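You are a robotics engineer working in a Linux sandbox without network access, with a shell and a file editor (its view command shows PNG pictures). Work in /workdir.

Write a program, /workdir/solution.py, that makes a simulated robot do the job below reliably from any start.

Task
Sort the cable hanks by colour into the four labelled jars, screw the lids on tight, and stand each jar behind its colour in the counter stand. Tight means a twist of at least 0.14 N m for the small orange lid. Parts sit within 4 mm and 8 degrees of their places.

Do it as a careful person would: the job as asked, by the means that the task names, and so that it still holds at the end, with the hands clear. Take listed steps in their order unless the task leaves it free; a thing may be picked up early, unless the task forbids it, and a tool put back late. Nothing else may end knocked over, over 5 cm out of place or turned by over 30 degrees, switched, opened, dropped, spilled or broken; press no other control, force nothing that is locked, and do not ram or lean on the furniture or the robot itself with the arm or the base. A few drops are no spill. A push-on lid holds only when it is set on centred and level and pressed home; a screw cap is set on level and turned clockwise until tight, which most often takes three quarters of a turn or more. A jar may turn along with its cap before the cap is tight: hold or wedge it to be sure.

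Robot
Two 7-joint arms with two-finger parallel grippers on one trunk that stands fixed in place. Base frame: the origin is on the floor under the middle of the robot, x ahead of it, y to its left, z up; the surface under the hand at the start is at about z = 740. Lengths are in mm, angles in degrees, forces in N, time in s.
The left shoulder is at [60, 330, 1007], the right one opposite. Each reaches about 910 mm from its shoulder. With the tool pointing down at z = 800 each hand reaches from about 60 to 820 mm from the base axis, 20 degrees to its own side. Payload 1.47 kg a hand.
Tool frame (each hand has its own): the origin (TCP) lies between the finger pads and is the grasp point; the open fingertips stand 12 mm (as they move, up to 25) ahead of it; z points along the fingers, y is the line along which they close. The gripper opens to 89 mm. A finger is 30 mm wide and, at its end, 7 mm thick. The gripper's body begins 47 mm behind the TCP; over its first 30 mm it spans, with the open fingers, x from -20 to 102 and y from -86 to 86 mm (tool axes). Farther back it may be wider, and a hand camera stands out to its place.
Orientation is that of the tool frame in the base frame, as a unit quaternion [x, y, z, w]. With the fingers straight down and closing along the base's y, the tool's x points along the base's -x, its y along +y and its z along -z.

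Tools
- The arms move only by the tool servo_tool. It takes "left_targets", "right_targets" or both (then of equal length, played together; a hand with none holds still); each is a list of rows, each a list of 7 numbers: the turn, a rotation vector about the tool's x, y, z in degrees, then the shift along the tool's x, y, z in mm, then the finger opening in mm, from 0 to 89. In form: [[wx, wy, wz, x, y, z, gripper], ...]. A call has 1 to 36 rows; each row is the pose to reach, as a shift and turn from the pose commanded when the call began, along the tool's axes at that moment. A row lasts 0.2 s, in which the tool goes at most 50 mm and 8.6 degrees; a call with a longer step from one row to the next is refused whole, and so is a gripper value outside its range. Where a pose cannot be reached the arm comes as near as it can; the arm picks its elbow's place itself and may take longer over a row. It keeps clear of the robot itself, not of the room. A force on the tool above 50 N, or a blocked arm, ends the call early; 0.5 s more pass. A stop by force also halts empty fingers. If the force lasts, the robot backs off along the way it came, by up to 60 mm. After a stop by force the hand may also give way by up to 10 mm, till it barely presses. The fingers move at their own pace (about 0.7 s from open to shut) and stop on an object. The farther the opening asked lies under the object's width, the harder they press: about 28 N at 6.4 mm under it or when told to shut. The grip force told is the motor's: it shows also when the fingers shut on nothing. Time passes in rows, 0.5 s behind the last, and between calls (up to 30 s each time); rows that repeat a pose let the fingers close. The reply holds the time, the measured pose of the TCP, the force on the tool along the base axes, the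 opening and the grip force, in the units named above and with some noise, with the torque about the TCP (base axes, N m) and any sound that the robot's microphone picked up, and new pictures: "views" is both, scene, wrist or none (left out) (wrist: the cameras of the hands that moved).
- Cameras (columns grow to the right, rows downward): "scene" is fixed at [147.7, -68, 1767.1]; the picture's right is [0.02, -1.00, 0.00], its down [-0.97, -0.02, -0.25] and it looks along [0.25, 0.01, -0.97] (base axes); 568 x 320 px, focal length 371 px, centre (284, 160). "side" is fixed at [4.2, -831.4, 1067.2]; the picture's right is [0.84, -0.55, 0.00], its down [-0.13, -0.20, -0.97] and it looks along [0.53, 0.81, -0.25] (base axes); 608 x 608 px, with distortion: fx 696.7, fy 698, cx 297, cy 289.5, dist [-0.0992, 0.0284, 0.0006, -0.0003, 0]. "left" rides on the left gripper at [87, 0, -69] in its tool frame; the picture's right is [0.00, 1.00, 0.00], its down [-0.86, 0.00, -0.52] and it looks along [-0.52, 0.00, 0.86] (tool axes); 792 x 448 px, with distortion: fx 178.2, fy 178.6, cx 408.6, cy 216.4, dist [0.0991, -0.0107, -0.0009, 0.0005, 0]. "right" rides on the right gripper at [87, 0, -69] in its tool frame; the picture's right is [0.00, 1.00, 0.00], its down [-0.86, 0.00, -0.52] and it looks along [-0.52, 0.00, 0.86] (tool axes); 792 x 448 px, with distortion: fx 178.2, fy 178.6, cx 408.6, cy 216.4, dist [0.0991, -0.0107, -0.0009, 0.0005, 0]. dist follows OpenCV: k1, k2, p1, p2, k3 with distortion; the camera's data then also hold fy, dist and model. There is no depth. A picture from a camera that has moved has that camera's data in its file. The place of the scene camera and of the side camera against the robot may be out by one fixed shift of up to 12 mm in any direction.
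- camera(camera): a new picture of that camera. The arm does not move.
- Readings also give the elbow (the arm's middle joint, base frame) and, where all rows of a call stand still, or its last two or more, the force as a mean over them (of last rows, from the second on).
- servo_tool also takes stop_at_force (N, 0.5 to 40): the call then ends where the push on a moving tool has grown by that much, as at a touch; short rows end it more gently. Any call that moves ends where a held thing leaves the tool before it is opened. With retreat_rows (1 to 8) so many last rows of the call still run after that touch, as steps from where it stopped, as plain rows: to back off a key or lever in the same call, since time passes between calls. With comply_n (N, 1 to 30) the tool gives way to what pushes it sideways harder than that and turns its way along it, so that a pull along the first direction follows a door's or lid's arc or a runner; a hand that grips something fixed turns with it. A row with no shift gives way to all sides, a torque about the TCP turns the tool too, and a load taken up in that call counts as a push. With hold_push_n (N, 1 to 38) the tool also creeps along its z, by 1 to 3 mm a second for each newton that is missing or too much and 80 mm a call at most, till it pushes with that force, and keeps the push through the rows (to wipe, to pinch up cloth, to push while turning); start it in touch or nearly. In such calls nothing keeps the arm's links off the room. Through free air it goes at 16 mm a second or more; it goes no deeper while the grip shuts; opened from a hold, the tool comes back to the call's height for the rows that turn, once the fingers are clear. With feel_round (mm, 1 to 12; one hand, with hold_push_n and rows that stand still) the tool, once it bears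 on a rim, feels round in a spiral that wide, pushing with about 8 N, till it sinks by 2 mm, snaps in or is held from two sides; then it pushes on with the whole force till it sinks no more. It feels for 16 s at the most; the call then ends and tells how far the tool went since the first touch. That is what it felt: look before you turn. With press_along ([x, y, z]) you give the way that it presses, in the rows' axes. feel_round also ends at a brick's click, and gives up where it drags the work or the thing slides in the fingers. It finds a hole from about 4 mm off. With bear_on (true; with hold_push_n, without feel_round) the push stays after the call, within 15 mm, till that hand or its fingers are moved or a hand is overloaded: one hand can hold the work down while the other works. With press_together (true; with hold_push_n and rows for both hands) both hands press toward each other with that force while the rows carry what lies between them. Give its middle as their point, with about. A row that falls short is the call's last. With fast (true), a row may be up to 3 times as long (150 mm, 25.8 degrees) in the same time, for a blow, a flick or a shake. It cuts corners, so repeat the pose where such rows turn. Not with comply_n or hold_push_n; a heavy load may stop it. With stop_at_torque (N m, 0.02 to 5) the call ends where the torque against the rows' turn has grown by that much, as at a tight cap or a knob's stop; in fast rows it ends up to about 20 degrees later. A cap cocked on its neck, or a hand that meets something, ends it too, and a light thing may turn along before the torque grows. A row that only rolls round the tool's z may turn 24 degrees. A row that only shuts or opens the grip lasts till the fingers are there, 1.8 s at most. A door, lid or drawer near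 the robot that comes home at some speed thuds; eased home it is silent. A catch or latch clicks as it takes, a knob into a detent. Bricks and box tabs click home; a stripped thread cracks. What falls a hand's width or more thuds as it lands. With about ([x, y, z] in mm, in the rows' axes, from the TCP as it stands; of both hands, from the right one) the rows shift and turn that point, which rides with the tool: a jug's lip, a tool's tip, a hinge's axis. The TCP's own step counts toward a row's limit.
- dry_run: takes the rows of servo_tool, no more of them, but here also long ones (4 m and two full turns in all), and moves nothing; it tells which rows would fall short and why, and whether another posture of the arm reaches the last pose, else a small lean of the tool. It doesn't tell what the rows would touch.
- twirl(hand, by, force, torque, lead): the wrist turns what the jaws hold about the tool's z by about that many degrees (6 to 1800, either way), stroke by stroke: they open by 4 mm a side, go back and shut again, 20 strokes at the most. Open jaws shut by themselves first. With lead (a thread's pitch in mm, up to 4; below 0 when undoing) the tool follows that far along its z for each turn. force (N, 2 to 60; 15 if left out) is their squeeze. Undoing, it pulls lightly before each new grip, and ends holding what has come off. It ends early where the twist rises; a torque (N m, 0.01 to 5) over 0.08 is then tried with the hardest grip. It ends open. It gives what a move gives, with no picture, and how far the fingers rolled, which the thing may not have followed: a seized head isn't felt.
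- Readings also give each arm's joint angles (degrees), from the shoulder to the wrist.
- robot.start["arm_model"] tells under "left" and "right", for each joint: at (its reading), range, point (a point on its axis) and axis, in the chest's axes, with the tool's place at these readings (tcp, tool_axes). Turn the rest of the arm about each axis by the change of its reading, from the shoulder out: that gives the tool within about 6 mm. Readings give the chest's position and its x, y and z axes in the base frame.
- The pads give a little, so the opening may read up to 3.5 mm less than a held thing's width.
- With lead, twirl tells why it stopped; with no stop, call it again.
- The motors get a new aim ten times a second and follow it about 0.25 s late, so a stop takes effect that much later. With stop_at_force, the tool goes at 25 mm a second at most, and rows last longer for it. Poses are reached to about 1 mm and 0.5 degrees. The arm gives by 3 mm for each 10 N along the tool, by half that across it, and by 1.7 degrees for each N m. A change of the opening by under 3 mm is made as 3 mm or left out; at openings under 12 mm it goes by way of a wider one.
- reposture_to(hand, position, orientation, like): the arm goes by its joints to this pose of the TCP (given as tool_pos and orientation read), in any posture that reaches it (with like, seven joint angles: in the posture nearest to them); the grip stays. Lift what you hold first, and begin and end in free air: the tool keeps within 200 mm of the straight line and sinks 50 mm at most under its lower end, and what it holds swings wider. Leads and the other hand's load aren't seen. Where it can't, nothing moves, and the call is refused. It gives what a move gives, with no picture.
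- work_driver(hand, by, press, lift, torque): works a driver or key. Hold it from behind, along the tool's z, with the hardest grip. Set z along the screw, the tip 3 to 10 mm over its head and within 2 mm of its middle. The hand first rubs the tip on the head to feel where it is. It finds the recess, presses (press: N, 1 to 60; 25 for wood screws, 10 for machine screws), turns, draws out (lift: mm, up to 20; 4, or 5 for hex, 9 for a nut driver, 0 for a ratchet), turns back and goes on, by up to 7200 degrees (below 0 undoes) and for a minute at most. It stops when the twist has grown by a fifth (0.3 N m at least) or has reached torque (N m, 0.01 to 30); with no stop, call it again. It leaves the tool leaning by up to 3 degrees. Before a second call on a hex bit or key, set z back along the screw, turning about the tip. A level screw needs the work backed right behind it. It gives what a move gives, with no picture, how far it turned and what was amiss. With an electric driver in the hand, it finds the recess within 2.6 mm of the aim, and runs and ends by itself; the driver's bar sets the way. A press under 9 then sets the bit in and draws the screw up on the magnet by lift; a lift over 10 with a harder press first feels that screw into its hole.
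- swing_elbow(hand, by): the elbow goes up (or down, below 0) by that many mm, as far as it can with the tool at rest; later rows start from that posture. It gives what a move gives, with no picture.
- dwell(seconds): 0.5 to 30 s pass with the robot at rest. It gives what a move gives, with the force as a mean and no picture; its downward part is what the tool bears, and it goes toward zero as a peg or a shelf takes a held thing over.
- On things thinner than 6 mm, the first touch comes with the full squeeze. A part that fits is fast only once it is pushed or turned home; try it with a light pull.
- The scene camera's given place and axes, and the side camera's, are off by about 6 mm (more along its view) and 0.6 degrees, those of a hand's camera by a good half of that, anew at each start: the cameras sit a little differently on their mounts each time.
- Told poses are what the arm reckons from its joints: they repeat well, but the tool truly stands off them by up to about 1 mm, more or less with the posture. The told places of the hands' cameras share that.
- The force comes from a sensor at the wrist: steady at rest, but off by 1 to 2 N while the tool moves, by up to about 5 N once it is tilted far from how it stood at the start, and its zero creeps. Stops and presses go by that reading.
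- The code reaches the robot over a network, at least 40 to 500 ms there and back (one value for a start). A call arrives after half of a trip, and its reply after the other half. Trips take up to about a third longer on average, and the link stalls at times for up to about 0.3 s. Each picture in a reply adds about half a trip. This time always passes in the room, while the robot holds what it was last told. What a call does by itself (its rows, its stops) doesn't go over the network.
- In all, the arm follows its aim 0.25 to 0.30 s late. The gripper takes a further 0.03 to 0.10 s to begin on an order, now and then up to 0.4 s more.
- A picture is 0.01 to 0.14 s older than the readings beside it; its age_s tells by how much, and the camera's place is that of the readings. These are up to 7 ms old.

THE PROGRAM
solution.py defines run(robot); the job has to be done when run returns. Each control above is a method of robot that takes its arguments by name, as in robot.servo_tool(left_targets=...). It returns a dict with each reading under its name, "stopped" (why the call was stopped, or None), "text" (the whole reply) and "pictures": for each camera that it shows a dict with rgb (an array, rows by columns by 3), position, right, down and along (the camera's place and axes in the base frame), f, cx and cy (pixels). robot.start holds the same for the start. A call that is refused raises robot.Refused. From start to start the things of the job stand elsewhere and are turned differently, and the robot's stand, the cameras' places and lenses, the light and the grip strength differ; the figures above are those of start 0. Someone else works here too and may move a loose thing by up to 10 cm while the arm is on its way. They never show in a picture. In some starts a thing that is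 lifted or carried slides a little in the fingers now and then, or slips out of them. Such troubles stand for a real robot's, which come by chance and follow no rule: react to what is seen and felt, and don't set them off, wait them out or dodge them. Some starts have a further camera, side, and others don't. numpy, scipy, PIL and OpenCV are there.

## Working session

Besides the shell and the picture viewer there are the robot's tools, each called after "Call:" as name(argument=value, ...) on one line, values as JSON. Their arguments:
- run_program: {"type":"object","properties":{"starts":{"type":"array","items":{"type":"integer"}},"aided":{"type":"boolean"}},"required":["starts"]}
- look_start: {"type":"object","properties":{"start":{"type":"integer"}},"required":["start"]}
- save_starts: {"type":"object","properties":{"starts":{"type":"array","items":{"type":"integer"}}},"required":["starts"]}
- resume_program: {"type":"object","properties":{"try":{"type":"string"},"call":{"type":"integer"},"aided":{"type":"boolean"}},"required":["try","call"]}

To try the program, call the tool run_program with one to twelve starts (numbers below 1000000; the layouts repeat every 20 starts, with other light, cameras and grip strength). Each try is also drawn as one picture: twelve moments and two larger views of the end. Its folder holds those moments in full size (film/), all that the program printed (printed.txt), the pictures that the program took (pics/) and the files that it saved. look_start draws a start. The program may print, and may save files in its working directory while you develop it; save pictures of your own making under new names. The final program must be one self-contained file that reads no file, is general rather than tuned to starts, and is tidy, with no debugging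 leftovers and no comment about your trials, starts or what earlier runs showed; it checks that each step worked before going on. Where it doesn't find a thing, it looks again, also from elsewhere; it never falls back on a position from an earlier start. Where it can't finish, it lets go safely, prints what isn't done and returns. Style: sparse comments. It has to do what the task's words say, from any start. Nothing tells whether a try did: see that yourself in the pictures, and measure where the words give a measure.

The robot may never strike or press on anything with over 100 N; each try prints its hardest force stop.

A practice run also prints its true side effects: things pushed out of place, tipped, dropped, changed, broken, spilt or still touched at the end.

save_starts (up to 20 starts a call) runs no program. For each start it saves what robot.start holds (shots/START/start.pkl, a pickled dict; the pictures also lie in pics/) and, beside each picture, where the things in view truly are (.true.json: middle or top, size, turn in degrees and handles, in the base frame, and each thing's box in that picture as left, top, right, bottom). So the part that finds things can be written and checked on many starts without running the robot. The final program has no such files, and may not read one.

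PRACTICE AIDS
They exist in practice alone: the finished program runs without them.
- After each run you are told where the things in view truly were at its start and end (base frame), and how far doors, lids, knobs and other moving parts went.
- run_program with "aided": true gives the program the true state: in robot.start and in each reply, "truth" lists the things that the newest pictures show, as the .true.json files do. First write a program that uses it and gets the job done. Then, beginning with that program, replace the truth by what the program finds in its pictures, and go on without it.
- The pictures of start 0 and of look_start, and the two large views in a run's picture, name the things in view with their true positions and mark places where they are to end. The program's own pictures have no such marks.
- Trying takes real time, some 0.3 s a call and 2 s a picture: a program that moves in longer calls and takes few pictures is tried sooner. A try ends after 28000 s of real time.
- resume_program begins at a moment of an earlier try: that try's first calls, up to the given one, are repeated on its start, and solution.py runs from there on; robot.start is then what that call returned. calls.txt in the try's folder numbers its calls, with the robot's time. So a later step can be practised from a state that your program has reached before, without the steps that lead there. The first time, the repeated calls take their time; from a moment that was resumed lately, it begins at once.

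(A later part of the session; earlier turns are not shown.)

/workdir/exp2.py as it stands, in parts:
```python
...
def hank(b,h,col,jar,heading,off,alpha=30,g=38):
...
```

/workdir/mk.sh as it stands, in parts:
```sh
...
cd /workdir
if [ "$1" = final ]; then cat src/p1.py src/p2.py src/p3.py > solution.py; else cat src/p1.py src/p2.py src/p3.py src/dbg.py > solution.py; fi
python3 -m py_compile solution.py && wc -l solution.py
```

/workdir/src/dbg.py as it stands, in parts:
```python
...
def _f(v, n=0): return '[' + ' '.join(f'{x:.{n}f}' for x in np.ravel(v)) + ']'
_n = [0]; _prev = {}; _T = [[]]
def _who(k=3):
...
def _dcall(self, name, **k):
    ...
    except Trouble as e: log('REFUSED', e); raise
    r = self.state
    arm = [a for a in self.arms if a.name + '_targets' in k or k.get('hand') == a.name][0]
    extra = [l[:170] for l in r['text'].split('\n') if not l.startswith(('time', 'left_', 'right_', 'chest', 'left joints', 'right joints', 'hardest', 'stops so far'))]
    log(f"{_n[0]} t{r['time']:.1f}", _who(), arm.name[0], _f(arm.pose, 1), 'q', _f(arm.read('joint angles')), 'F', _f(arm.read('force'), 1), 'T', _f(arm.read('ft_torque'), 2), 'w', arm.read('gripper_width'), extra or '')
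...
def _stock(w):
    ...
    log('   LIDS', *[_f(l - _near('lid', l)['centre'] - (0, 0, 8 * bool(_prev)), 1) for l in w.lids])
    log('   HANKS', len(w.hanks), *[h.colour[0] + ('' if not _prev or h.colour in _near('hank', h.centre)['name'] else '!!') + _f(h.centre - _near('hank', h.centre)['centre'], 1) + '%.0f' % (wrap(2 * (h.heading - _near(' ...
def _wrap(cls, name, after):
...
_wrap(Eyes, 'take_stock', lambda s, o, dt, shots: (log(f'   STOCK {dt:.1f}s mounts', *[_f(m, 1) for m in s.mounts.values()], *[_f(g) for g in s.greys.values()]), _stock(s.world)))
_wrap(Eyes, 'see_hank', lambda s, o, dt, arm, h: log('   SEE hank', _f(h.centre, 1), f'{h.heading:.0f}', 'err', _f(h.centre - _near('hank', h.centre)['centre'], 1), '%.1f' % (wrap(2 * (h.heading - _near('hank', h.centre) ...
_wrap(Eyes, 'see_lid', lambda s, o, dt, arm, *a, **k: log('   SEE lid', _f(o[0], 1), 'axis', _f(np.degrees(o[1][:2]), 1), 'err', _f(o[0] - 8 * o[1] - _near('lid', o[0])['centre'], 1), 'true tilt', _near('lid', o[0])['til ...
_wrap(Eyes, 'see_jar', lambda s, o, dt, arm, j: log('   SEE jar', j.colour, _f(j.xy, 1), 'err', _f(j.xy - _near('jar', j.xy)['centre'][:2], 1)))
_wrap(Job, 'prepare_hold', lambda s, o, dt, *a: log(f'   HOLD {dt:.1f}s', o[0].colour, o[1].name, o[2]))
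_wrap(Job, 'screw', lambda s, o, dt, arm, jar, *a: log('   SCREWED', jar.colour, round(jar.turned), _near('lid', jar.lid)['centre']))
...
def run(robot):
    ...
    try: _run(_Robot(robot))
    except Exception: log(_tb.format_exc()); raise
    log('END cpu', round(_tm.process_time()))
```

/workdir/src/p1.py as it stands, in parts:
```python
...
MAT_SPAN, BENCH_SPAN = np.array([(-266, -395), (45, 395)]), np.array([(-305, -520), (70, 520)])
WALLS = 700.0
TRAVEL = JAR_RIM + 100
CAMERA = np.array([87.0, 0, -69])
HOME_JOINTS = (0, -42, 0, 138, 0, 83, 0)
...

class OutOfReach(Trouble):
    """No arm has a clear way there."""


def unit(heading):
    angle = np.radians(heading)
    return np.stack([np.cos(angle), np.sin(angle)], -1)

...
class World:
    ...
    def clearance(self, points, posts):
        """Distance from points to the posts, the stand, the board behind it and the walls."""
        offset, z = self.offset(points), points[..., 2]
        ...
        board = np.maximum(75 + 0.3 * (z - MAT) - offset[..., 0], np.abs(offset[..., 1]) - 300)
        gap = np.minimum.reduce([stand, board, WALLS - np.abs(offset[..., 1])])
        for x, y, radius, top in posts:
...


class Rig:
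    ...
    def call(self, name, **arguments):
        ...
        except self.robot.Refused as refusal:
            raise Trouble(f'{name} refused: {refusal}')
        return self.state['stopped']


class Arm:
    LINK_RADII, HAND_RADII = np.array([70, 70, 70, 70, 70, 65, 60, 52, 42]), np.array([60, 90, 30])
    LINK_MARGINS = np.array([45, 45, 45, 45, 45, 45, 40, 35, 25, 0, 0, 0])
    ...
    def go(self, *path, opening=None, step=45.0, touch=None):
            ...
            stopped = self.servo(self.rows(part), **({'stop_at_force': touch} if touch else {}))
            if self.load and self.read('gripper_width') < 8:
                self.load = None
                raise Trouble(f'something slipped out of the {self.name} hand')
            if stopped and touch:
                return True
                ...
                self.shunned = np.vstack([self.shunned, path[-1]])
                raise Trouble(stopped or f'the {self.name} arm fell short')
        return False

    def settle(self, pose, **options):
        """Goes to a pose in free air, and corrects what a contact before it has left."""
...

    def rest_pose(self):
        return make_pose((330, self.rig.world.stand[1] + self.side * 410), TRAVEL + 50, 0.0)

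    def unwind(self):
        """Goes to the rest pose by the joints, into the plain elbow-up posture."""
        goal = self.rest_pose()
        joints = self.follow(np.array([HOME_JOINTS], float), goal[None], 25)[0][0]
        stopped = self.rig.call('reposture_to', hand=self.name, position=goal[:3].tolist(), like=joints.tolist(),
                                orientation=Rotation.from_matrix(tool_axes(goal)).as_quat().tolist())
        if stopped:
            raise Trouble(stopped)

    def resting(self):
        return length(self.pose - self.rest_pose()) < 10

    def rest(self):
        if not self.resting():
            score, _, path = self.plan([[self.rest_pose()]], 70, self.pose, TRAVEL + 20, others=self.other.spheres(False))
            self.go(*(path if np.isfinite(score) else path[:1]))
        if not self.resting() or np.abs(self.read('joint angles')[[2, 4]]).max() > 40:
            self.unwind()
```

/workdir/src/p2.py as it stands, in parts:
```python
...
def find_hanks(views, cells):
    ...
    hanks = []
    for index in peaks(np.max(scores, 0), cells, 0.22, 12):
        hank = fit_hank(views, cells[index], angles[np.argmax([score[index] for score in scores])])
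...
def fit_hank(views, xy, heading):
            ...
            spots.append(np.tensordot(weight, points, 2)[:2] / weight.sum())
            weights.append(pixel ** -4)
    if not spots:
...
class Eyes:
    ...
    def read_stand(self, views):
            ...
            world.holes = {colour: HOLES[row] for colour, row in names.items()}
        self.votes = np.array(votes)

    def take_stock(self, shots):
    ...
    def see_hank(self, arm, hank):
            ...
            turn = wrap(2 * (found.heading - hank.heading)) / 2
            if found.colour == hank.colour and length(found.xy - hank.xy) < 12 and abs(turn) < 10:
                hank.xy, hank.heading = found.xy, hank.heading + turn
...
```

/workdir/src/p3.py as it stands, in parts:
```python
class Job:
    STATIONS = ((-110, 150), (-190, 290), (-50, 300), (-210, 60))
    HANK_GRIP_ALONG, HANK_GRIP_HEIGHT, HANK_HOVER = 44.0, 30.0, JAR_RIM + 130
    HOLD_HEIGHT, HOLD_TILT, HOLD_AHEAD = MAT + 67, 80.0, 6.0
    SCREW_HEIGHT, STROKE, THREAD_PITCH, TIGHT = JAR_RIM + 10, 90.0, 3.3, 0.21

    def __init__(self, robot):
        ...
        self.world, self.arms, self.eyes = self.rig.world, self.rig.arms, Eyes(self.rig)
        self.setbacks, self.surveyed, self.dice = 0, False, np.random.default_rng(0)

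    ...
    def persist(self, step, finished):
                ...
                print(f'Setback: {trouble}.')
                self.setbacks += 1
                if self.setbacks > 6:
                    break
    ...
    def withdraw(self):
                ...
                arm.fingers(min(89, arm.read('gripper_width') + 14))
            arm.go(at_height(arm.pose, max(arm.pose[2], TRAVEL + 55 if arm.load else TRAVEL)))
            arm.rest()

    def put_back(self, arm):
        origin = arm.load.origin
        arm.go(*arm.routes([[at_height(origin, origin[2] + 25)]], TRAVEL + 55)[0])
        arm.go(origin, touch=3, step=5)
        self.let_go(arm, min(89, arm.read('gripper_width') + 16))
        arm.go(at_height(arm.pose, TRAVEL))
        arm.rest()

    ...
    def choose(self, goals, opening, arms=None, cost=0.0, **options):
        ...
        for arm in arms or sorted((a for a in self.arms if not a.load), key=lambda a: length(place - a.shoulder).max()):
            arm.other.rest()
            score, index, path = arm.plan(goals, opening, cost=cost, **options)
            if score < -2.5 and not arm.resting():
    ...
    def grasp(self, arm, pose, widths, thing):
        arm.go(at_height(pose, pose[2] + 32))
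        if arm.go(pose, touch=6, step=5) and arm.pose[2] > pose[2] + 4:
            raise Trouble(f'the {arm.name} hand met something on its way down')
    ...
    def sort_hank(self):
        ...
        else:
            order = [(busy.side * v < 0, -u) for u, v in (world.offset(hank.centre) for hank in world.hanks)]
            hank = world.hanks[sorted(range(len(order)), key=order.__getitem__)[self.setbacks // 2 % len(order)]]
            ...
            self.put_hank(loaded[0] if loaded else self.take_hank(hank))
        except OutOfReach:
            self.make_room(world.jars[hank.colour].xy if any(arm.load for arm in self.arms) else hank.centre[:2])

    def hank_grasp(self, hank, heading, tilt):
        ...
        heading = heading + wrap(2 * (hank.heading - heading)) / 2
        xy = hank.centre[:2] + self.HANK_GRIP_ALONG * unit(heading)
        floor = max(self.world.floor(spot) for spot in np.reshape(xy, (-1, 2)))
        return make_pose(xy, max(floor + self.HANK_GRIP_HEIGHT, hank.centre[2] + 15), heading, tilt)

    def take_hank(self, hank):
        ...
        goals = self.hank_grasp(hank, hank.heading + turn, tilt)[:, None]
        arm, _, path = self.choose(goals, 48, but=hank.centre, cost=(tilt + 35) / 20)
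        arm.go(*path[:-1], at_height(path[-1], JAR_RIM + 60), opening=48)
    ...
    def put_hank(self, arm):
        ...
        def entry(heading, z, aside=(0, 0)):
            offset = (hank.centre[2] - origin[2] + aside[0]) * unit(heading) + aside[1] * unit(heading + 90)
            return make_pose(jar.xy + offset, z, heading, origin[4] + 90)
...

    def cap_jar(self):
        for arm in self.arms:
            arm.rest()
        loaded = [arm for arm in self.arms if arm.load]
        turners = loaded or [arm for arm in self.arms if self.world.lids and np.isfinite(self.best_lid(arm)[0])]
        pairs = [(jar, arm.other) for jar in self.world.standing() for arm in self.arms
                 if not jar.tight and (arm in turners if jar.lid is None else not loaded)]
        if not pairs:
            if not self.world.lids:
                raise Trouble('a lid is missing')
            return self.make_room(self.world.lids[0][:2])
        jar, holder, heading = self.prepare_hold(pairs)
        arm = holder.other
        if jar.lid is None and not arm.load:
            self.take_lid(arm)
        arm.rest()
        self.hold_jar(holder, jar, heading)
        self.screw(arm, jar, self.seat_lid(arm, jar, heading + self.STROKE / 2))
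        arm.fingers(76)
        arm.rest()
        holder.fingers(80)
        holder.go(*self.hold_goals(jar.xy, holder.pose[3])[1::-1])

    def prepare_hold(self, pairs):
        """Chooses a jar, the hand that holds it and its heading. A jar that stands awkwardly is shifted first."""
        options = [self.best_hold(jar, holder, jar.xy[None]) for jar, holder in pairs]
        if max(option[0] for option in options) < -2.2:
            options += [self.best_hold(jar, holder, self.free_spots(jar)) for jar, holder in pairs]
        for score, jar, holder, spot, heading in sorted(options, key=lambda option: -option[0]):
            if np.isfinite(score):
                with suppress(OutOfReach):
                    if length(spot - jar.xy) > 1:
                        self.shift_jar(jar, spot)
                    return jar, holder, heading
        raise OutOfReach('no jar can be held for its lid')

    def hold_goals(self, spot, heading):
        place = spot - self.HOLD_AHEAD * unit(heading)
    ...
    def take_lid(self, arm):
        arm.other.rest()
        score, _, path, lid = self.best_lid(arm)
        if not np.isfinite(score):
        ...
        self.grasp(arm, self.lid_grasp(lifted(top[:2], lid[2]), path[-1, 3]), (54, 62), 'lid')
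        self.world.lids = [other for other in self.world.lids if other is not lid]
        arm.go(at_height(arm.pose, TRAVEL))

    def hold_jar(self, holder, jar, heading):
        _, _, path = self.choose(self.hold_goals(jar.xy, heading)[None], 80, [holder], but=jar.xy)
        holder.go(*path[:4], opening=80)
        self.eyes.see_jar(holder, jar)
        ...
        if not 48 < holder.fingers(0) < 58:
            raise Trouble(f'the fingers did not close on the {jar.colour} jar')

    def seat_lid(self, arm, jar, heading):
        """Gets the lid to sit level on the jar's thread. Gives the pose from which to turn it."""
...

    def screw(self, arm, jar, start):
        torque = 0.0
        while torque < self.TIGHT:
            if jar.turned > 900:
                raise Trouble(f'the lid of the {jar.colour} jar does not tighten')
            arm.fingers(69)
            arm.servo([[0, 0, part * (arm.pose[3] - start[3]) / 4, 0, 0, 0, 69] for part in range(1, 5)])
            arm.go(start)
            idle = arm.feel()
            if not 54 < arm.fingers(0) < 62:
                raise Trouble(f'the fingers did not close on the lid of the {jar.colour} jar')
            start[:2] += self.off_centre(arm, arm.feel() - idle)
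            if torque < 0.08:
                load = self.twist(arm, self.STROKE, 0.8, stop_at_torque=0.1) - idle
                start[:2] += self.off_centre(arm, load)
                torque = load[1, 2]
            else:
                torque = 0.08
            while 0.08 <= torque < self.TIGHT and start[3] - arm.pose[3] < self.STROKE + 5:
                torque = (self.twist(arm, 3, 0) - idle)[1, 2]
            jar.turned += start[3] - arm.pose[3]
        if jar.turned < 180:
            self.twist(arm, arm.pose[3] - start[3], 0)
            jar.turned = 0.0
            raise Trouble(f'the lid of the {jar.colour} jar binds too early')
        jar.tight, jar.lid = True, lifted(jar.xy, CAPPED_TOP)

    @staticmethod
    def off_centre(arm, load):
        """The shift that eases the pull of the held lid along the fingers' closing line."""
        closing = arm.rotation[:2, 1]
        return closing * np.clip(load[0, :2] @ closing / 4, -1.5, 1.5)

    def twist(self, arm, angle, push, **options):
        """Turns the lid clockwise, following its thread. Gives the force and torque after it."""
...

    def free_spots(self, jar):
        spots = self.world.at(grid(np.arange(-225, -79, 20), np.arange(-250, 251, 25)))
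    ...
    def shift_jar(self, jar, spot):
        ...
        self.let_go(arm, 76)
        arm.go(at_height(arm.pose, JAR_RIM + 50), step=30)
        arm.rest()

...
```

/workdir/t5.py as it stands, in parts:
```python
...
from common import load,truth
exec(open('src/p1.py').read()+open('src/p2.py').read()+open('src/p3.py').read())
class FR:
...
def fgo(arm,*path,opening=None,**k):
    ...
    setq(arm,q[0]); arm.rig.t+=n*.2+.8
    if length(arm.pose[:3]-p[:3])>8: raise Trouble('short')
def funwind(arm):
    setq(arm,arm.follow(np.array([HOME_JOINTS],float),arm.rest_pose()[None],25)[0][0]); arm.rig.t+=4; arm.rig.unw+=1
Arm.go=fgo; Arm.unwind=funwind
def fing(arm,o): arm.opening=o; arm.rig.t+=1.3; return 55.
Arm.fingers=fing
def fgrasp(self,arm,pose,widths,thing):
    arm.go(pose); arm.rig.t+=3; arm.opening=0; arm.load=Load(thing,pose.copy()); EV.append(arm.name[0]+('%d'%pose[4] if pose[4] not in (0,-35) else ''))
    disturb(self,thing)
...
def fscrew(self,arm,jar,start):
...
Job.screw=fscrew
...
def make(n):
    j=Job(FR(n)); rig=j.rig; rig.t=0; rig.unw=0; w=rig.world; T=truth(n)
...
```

```bash
cd /workdir; python3 - <<'EOF'
def sub(s,a,b,n=1):
    assert s.count(a)>=1,a
    return s.replace(a,b)
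s=open('src/p2.py').read()
s=sub(s,"        self.votes = np.array(votes)\n","")
s=sub(s,"peaks(np.max(scores, 0), cells, 0.22, 12)","peaks(np.max(scores, 0), cells, 0.33, 12)")
s=sub(s,"weights.append(pixel ** -4)","weights.append((tie[peak] / pixel) ** 3)")
s=sub(s,"length(found.xy - hank.xy) < 12","length(found.xy - hank.xy) < 16")
open('src/p2.py','w').write(s)

s=open('src/p1.py').read()
s=sub(s,"WALLS = 700.0\nTRAVEL = JAR_RIM + 100\n","SIDE_LIMIT = 645.0\nTRAVEL, REST = JAR_RIM + 100, JAR_RIM + 150\n")
s=sub(s,"WALLS - np.abs","SIDE_LIMIT - np.abs")
s=sub(s,"the board behind it and the walls.","the board behind it and the room's sides.")
s=sub(s,'''class OutOfReach(Trouble):
    """No arm has a clear way there."""
''','''class OutOfReach(Trouble):
    """No arm has a clear way there."""


class FellShort(Trouble):
    """An arm stopped short of its aim in free air."""
''')
s=sub(s,"np.array([60, 90, 30])","np.array([115, 145, 85])")
s=sub(s,"raise Trouble(stopped or f'the {self.name} arm fell short')","raise Trouble(stopped) if stopped else FellShort(f'the {self.name} arm fell short')")
a=s.index("    def rest_pose(self):")
s=s[:a]+'''    def rest_pose(self):
        return make_pose((330, self.rig.world.stand[1] + self.side * 490), REST, 0.0)

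    def rest_joints(self):
        return self.follow(np.array([HOME_JOINTS], float), self.rest_pose()[None], 25)[0][0]

    def unwind(self):
        """Goes to the rest pose by the joints, into the plain elbow-up posture."""
        goal = self.rest_pose()
        stopped = self.rig.call('reposture_to', hand=self.name, position=goal[:3].tolist(),
                                orientation=Rotation.from_matrix(tool_axes(goal)).as_quat().tolist(),
                                like=self.rest_joints().tolist())
        self.check_load()
        if stopped:
            raise Trouble(stopped)

    def resting(self):
        return length(self.pose - self.rest_pose()) < 15

    def rest(self):
        if self.resting():
            return
        if self.pose[2] < REST - 5:
            with suppress(FellShort):
                self.go(at_height(self.pose, REST))
        try:
            self.unwind()
        except OutOfReach:
            score, _, path = self.plan([[self.rest_pose()]], 70, self.pose, REST, others=self.other.spheres(False))
            with suppress(FellShort):
                self.go(*(path if np.isfinite(score) else path[:2]))
            self.unwind()
'''
s=sub(s,"raise Trouble(f'{name} refused: {refusal}')","raise Refusal(f'{name} refused: {refusal}')")
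s=sub(s,"except OutOfReach:\n            score","except Refusal:\n            score")
s=sub(s,'''class FellShort(Trouble):''','''class Refusal(Trouble):
    """The robot turned a call down."""


class FellShort(Trouble):''')
s=sub(s,'''            if self.load and self.read('gripper_width') < 8:
                self.load = None
                raise Trouble(f'something slipped out of the {self.name} hand')
''','''            self.check_load()
''')
s=sub(s,'''    def settle(self, pose''','''    def check_load(self):
        if self.load and self.read('gripper_width') < 8:
            self.load = None
            raise Trouble(f'something slipped out of the {self.name} hand')

    def settle(self, pose''')
open('src/p1.py','w').write(s)

s=open('src/p3.py').read()
s=sub(s,"HANK_GRIP_ALONG, HANK_GRIP_HEIGHT, HANK_HOVER = 44.0, 30.0, JAR_RIM + 130","HANK_GRIP_ALONG, HANK_GRIP_HEIGHT, HANK_BELOW_GRIP, HANK_HOVER = 45.0, 30.0, 18.0, JAR_RIM + 130")
s=sub(s,"JAR_RIM + 10, 90.0, 3.3, 0.21","JAR_RIM + 10, 90.0, 3.3, 0.22")
s=sub(s,"self.setbacks, self.surveyed, self.dice = 0, False, np.random.default_rng(0)","self.setbacks, self.patience, self.surveyed, self.dice = 0, 24, False, np.random.default_rng(0)")
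s=sub(s,"""                self.setbacks += 1
                if self.setbacks > 6:""","""                self.setbacks, self.patience = self.setbacks + 1, self.patience - 1
                if self.setbacks > 5 or self.patience < 0:""")
s=sub(s,"""            arm.go(at_height(arm.pose, max(arm.pose[2], TRAVEL + 55 if arm.load else TRAVEL)))
            arm.rest()""","""            arm.rest()""")
s=sub(s,"""TRAVEL + 55)[0])
        arm.go(origin, touch=3, step=5)
        self.let_go(arm, min(89, arm.read('gripper_width') + 16))
        arm.go(at_height(arm.pose, TRAVEL))
""","""REST)[0])
        arm.go(origin, touch=3, step=5)
        self.let_go(arm, min(89, arm.read('gripper_width') + 16))
""")
s=sub(s,"arm.pose[2] > pose[2] + 4:","arm.pose[2] > pose[2] + (9 if isinstance(thing, Hank) else 4):")
s=sub(s,"world.offset(hank.centre) for","world.offset(hank.xy) for")
s=sub(s,"else hank.centre[:2])","else hank.xy)")
s=sub(s,"xy = hank.centre[:2] + self","xy = hank.xy + self")
s=sub(s,"max(floor + self.HANK_GRIP_HEIGHT, hank.centre[2] + 15)","floor + self.HANK_GRIP_HEIGHT")
s=sub(s,"but=hank.centre,","but=hank.xy,")
s=sub(s,"(hank.centre[2] - origin[2] + aside[0])","(aside[0] - self.HANK_BELOW_GRIP)")
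a=s.index("    def cap_jar(self):"); b=s.index("    def hold_goals")
s=s[:a]+'''    def cap_jar(self):
        for arm in self.arms:
            arm.rest()
        loaded = [arm for arm in self.arms if arm.load]
        turners = loaded or [arm for arm in self.arms if self.world.lids and np.isfinite(self.best_lid(arm)[0])]
        pairs = [(jar, arm.other) for jar in self.world.standing() for arm in self.arms
                 if not jar.tight and (arm in turners if jar.lid is None else not loaded)]
        if not pairs:
            if not self.world.lids:
                raise Trouble('a lid is missing')
            return self.make_room(self.world.lids[0][:2])
        jar, holder = self.prepare_hold(pairs)
        arm = holder.other
        if jar.lid is None and not arm.load:
            self.take_lid(arm)
        heading = self.hold_jar(holder, jar)
        self.screw(arm, jar, self.seat_lid(arm, jar, heading + self.STROKE / 2))
        arm.fingers(76)
        arm.rest()
        holder.fingers(80)
        holder.rest()

    def prepare_hold(self, pairs):
        """Chooses a jar and the hand that holds it. A jar that stands awkwardly is shifted first."""
        options = [self.best_hold(jar, holder, jar.xy[None]) for jar, holder in pairs]
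        if max(option[0] for option in options) < -2.2:
            options += [self.best_hold(jar, holder, self.free_spots(jar)) for jar, holder in pairs]
        for score, jar, holder, spot, _ in sorted(options, key=lambda option: -option[0]):
            if np.isfinite(score):
                with suppress(OutOfReach):
                    if length(spot - jar.xy) > 1:
                        self.shift_jar(jar, spot)
                    return jar, holder
        raise OutOfReach('no jar can be held for its lid')

'''+s[b:]
s=sub(s,"""        arm.other.rest()
        score, _, path, lid""","""        score, _, path, lid""")
s=sub(s,"""if other is not lid]
        arm.go(at_height(arm.pose, TRAVEL))
""","""if other is not lid]
        arm.rest()
""")
s=sub(s,"""    def hold_jar(self, holder, jar, heading):
        _, _, path = self.choose(self.hold_goals(jar.xy, heading)[None], 80, [holder], but=jar.xy)
""","""    def hold_jar(self, holder, jar):
        \"\"\"Grips a jar from the side where it stands. Gives the hand's heading.\"\"\"
        score, *_, heading = self.best_hold(jar, holder, jar.xy[None])
        if not np.isfinite(score):
            raise OutOfReach(f'the {holder.name} hand cannot hold the {jar.colour} jar')
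        path = holder.routes(self.hold_goals(jar.xy, heading)[None])[0]
""")
s=sub(s,"""did not close on the {jar.colour} jar')
""","""did not close on the {jar.colour} jar')
        return heading
""")
a=s.index("    def screw(self"); b=s.index("    def free_spots")
s=s[:a]+'''    def screw(self, arm, jar, start):
        """Turns the lid stroke by stroke until it binds, then by small steps until the twist shows it tight."""
        binding, torque = False, 0.0
        for _ in range(11):
            arm.fingers(69)
            arm.servo([[0, 0, part * (arm.pose[3] - start[3]) / 4, 0, 0, 0, 69] for part in range(1, 5)])
            arm.go(start)
            idle = arm.read('ft_torque')[2]
            if not 54 < arm.fingers(0) < 62:
                raise Trouble(f'the fingers did not close on the lid of the {jar.colour} jar')
            binding = binding or self.twist(arm, self.STROKE, 0.8, stop_at_torque=0.1)
            for _ in range(15 * bool(binding)):
                if torque >= self.TIGHT or start[3] - arm.pose[3] > self.STROKE + 5:
                    break
                self.twist(arm, 3, 0)
                torque = min(arm.read('ft_torque')[2], arm.feel()[1, 2]) - idle
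            binding = binding and not 0 < abs(torque) < 0.06
            jar.turned += start[3] - arm.pose[3]
            if torque >= self.TIGHT:
                break
        else:
            raise Trouble(f'the lid of the {jar.colour} jar does not tighten')
        if jar.turned < 180:
            self.twist(arm, arm.pose[3] - start[3], 0)
            jar.turned = 0.0
            raise Trouble(f'the lid of the {jar.colour} jar binds too early')
        jar.tight, jar.lid = True, lifted(jar.xy, CAPPED_TOP)

    def twist(self, arm, angle, push, **options):
        """Turns the lid clockwise, following its thread."""
        angles = np.linspace(0, angle, int(abs(angle) / 9.5) + 2)[1:]
        return arm.servo([[0, 0, a, 0, 0, push + self.THREAD_PITCH * a / 360, 0] for a in angles], **options)

'''+s[b:]
s=sub(s,"""        arm.go(at_height(arm.pose, JAR_RIM + 50), step=30)
        arm.rest()""","""        arm.rest()""")
open('src/p3.py','w').write(s)

s=open('src/dbg.py').read()
s=s.replace("_f(h.centre, 1), f'{h.heading","_f(h.xy, 1), f'{h.heading").replace("h.centre - _near('hank', h.centre)['centre']","h.xy - _near('hank', h.xy)['centre'][:2]").replace("_near('hank', h.centre)","_near('hank', h.xy)")
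s=s.replace("o[0].colour, o[1].name, o[2])","o[0].colour, o[1].name)")
s=s.replace("    r = self.state\n    arm =","    r = self.state\n    if r['time'] > _LIMIT: log('TIME LIMIT'); raise _Limit()\n    arm =")
s=s.replace("_n = [0];","class _Limit(Exception): pass\n_LIMIT = 1400\n_n = [0];")
s=s.replace("    except Exception: log","    except _Limit: print('time limit')\n    except Exception: log")
open('src/dbg.py','w').write(s)

s=open('t5.py').read()
s=s.replace("Hank(t['name'].split()[0],np.array(t['centre']),t['yaw'])","Hank(t['name'].split()[0],np.array(t['centre'][:2]),t['yaw'])").replace("h.centre[:2]","h.xy")
s=s.replace("""def funwind(arm):
    setq(arm,arm.follow(np.array([HOME_JOINTS],float),arm.rest_pose()[None],25)[0][0]); arm.rig.t+=4; arm.rig.unw+=1""","""def funwind(arm):
    q0=arm.read('joint angles'); q1=arm.rest_joints(); Q=np.linspace(q0,q1,25); t,R,P,A=arm.chain(Q); w=arm.rig.world
    L=arm.links(P); H=t[:,None]+hand_outline(70)@R.transpose(0,2,1)
    g=min((w.clearance(L,w.posts())-arm.LINK_RADII).min(),w.clearance(H,w.posts()).min()); o=arm.other.spheres(False)
    ga=(length(L[:,:,None]-o)).min()
    if g<10 or ga<200 or t[:,2].min()<min(t[0,2],t[-1,2])-45: EV.append('UNW(%d,%d,%d)'%(g,ga,t[:,2].min()))
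    setq(arm,q1); arm.rig.t+=3.5; arm.rig.unw+=1""").replace("raise Trouble('short')","raise FellShort('short')")
s=s.replace("arm.rig.t+=45;","arm.rig.t+=55;")
open('t5.py','w').write(s)
EOF
(python3 t5.py 0 1 2 3 4 5 6 7 8 9 > o1.txt 2>&1 &  python3 t5.py 10 11 12 13 14 15 16 17 18 19 > o2.txt 2>&1; wait); cat o1.txt o2.txt
```

```text
0 [549. -65.] 811 25 19 r r r r l l l l-25 (-1.0) l cap:p[-76. 195.] (-1.8) r cap:g[-131. -100.] l SHIFT (-3.7) r cap:b[-85.  50.] r SHIFT (-99.0) r cap:w[-105. -250.] r l r r
1 [ 499. -115.] 802 24 14 r r r r l l l-15 l-25 (-1.5) l cap:p[-76. 195.] (-2.2) r cap:g[-128. -111.] r SHIFT (-4.1) r cap:b[-85.  50.] r SHIFT (-99.0) l cap:w[-165.  250.] r l r l
2 [599.  85.] 789 22 13 l l l l-25 r r r r-25 (-0.8) r cap:w[ -76. -195.] (-1.2) r cap:g[-131. -100.] (-1.6) l cap:b[-131.  100.] l SHIFT (-99.0) l cap:p[-165.  225.] l l l l
3 [499.  35.] 844 26 25 l l l l r r r r (-2.1) l cap:b[-124.   92.] l SHIFT (-2.4) l cap:p[-85. 250.] r SHIFT (-2.4) r cap:w[-105. -225.] r SHIFT (-2.4) r cap:g[ -85. -125.] r l l r
4 [499.  85.] 840 25 20 l l l l r r r r-25 (-1.6) r cap:w[ -76. -195.] (-2.1) l cap:b[-131.  100.] r SHIFT (-3.6) r cap:g[-165. -250.] l SHIFT (-99.0) l cap:p[-85.   0.] l l r l
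5 [599. -15.] 776 24 10 l l l l-25 r r r r (-1.3) l cap:p[-76. 195.] (-1.5) r cap:g[-113. -100.] (-1.5) r cap:w[ -76. -195.] (-1.6) l cap:b[-131.  100.] r l r r
6 [599.  35.] 797 25 13 l l l l r r r r (-0.9) r cap:w[ -62. -210.] (-1.7) r cap:g[-131. -100.] (-1.7) l cap:b[-128.  113.] l SHIFT (-99.0) l cap:p[-125.  225.] r l l r15
7 [ 649. -115.] 787 23 11 r r r r l l l l (-0.9) l cap:p[-76. 195.] (-1.3) l cap:b[-131.  100.] (-1.7) r cap:g[-125. -114.] r SHIFT (-99.0) r cap:w[-165.   -0.] r l15 HIGH r15 r
8 [549.  35.] 803 24 18 r r r r-25 l l l l (-1.9) l cap:b[-122.   91.] r SHIFT (-2.3) r cap:w[ -85. -200.] (-2.0) r cap:g[-131. -100.] l SHIFT (-99.0) l cap:p[-85. 250.] r l r r
9 [ 649. -115.] 773 21 11 r r r r-25 l l l l (-0.9) l cap:p[-89. 200.] (-1.4) l cap:b[-131.  100.] (-1.6) r cap:g[-131. -100.] r SHIFT (-99.0) r cap:w[-205. -225.] r r r r
10 [649. -65.] 789 23 14 r r r r l l l l (-0.9) l cap:p[-76. 195.] (-1.1) l cap:b[-131.  100.] (-1.5) r cap:g[-131. -100.] r SHIFT (-99.0) r cap:w[-185. -225.] r l15 r r15
11 [ 649. -115.] 787 23 10 r r r r l l l l (-0.9) l cap:p[-76. 195.] (-1.3) l cap:b[-131.  100.] (-1.6) r cap:g[-131. -100.] r SHIFT (-99.0) r cap:w[-205. -225.] r l15 r r
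Setback: short.
12 [649.  85.] 830 25 12 l l l l r r r r (-0.7) r cap:w[ -76. -195.] (-1.0) r cap:g[-131. -100.] (-1.6) l cap:b[-131.  100.] l SHIFT (-99.0) l cap:p[-205.  225.] l l l l
13 [499. -15.] 830 27 24 r r r r l l l l-25 (-2.1) r cap:g[-131. -100.] r SHIFT (-3.7) r cap:w[ -85. -250.] l SHIFT (-4.0) l cap:p[-105.  225.] l SHIFT (-3.5) l cap:b[-85. 100.] r l r r
14 [549.  35.] 790 24 14 UNW(56,611,930) l l l l r r r r-25 (-0.7) r cap:w[ -68. -212.] (-1.9) l cap:b[-131.  100.] (-2.0) r cap:g[-131. -100.] l SHIFT (-99.0) l cap:p[-125.  250.] r l r r
15 [549. -15.] 794 24 14 l l l l-25 r r r r-25 (-1.6) l cap:p[-76. 195.] (-1.9) r cap:g[-131. -100.] (-2.2) l cap:b[-131.  100.] r SHIFT (-2.2) r cap:w[-105. -250.] r l r r
16 [649.  35.] 790 23 13 r r r r-25 l l l l (-1.4) r cap:w[ -76. -195.] (-1.6) r cap:g[-131. -100.] (-1.6) l cap:b[-131.  100.] l SHIFT (-99.0) l cap:p[-145.  200.] r l r r30
17 [549. -15.] 771 22 10 r r r r-25 l l l l-25 (-1.6) r cap:w[ -96. -209.] (-1.3) r cap:g[-131. -100.] (-1.6) l cap:p[-76. 195.] (-1.5) l cap:b[-131.  100.] r l r r
18 [649. -65.] 797 24 13 l l l l-25 r r r r (-0.9) l cap:p[-76. 195.] (-1.3) r cap:b[-131.  100.] (-0.7) r cap:g[-131. -100.] r SHIFT (-99.0) r cap:w[-165. -200.] r l15 r r15
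19 [649. -65.] 801 24 13 l l l l-25 r r r r (-0.9) l cap:p[-76. 195.] (-1.3) r cap:b[-131.  100.] (-1.6) r cap:g[-131. -100.] r SHIFT (-99.0) r cap:w[-165. -200.] r l15 r r15
```

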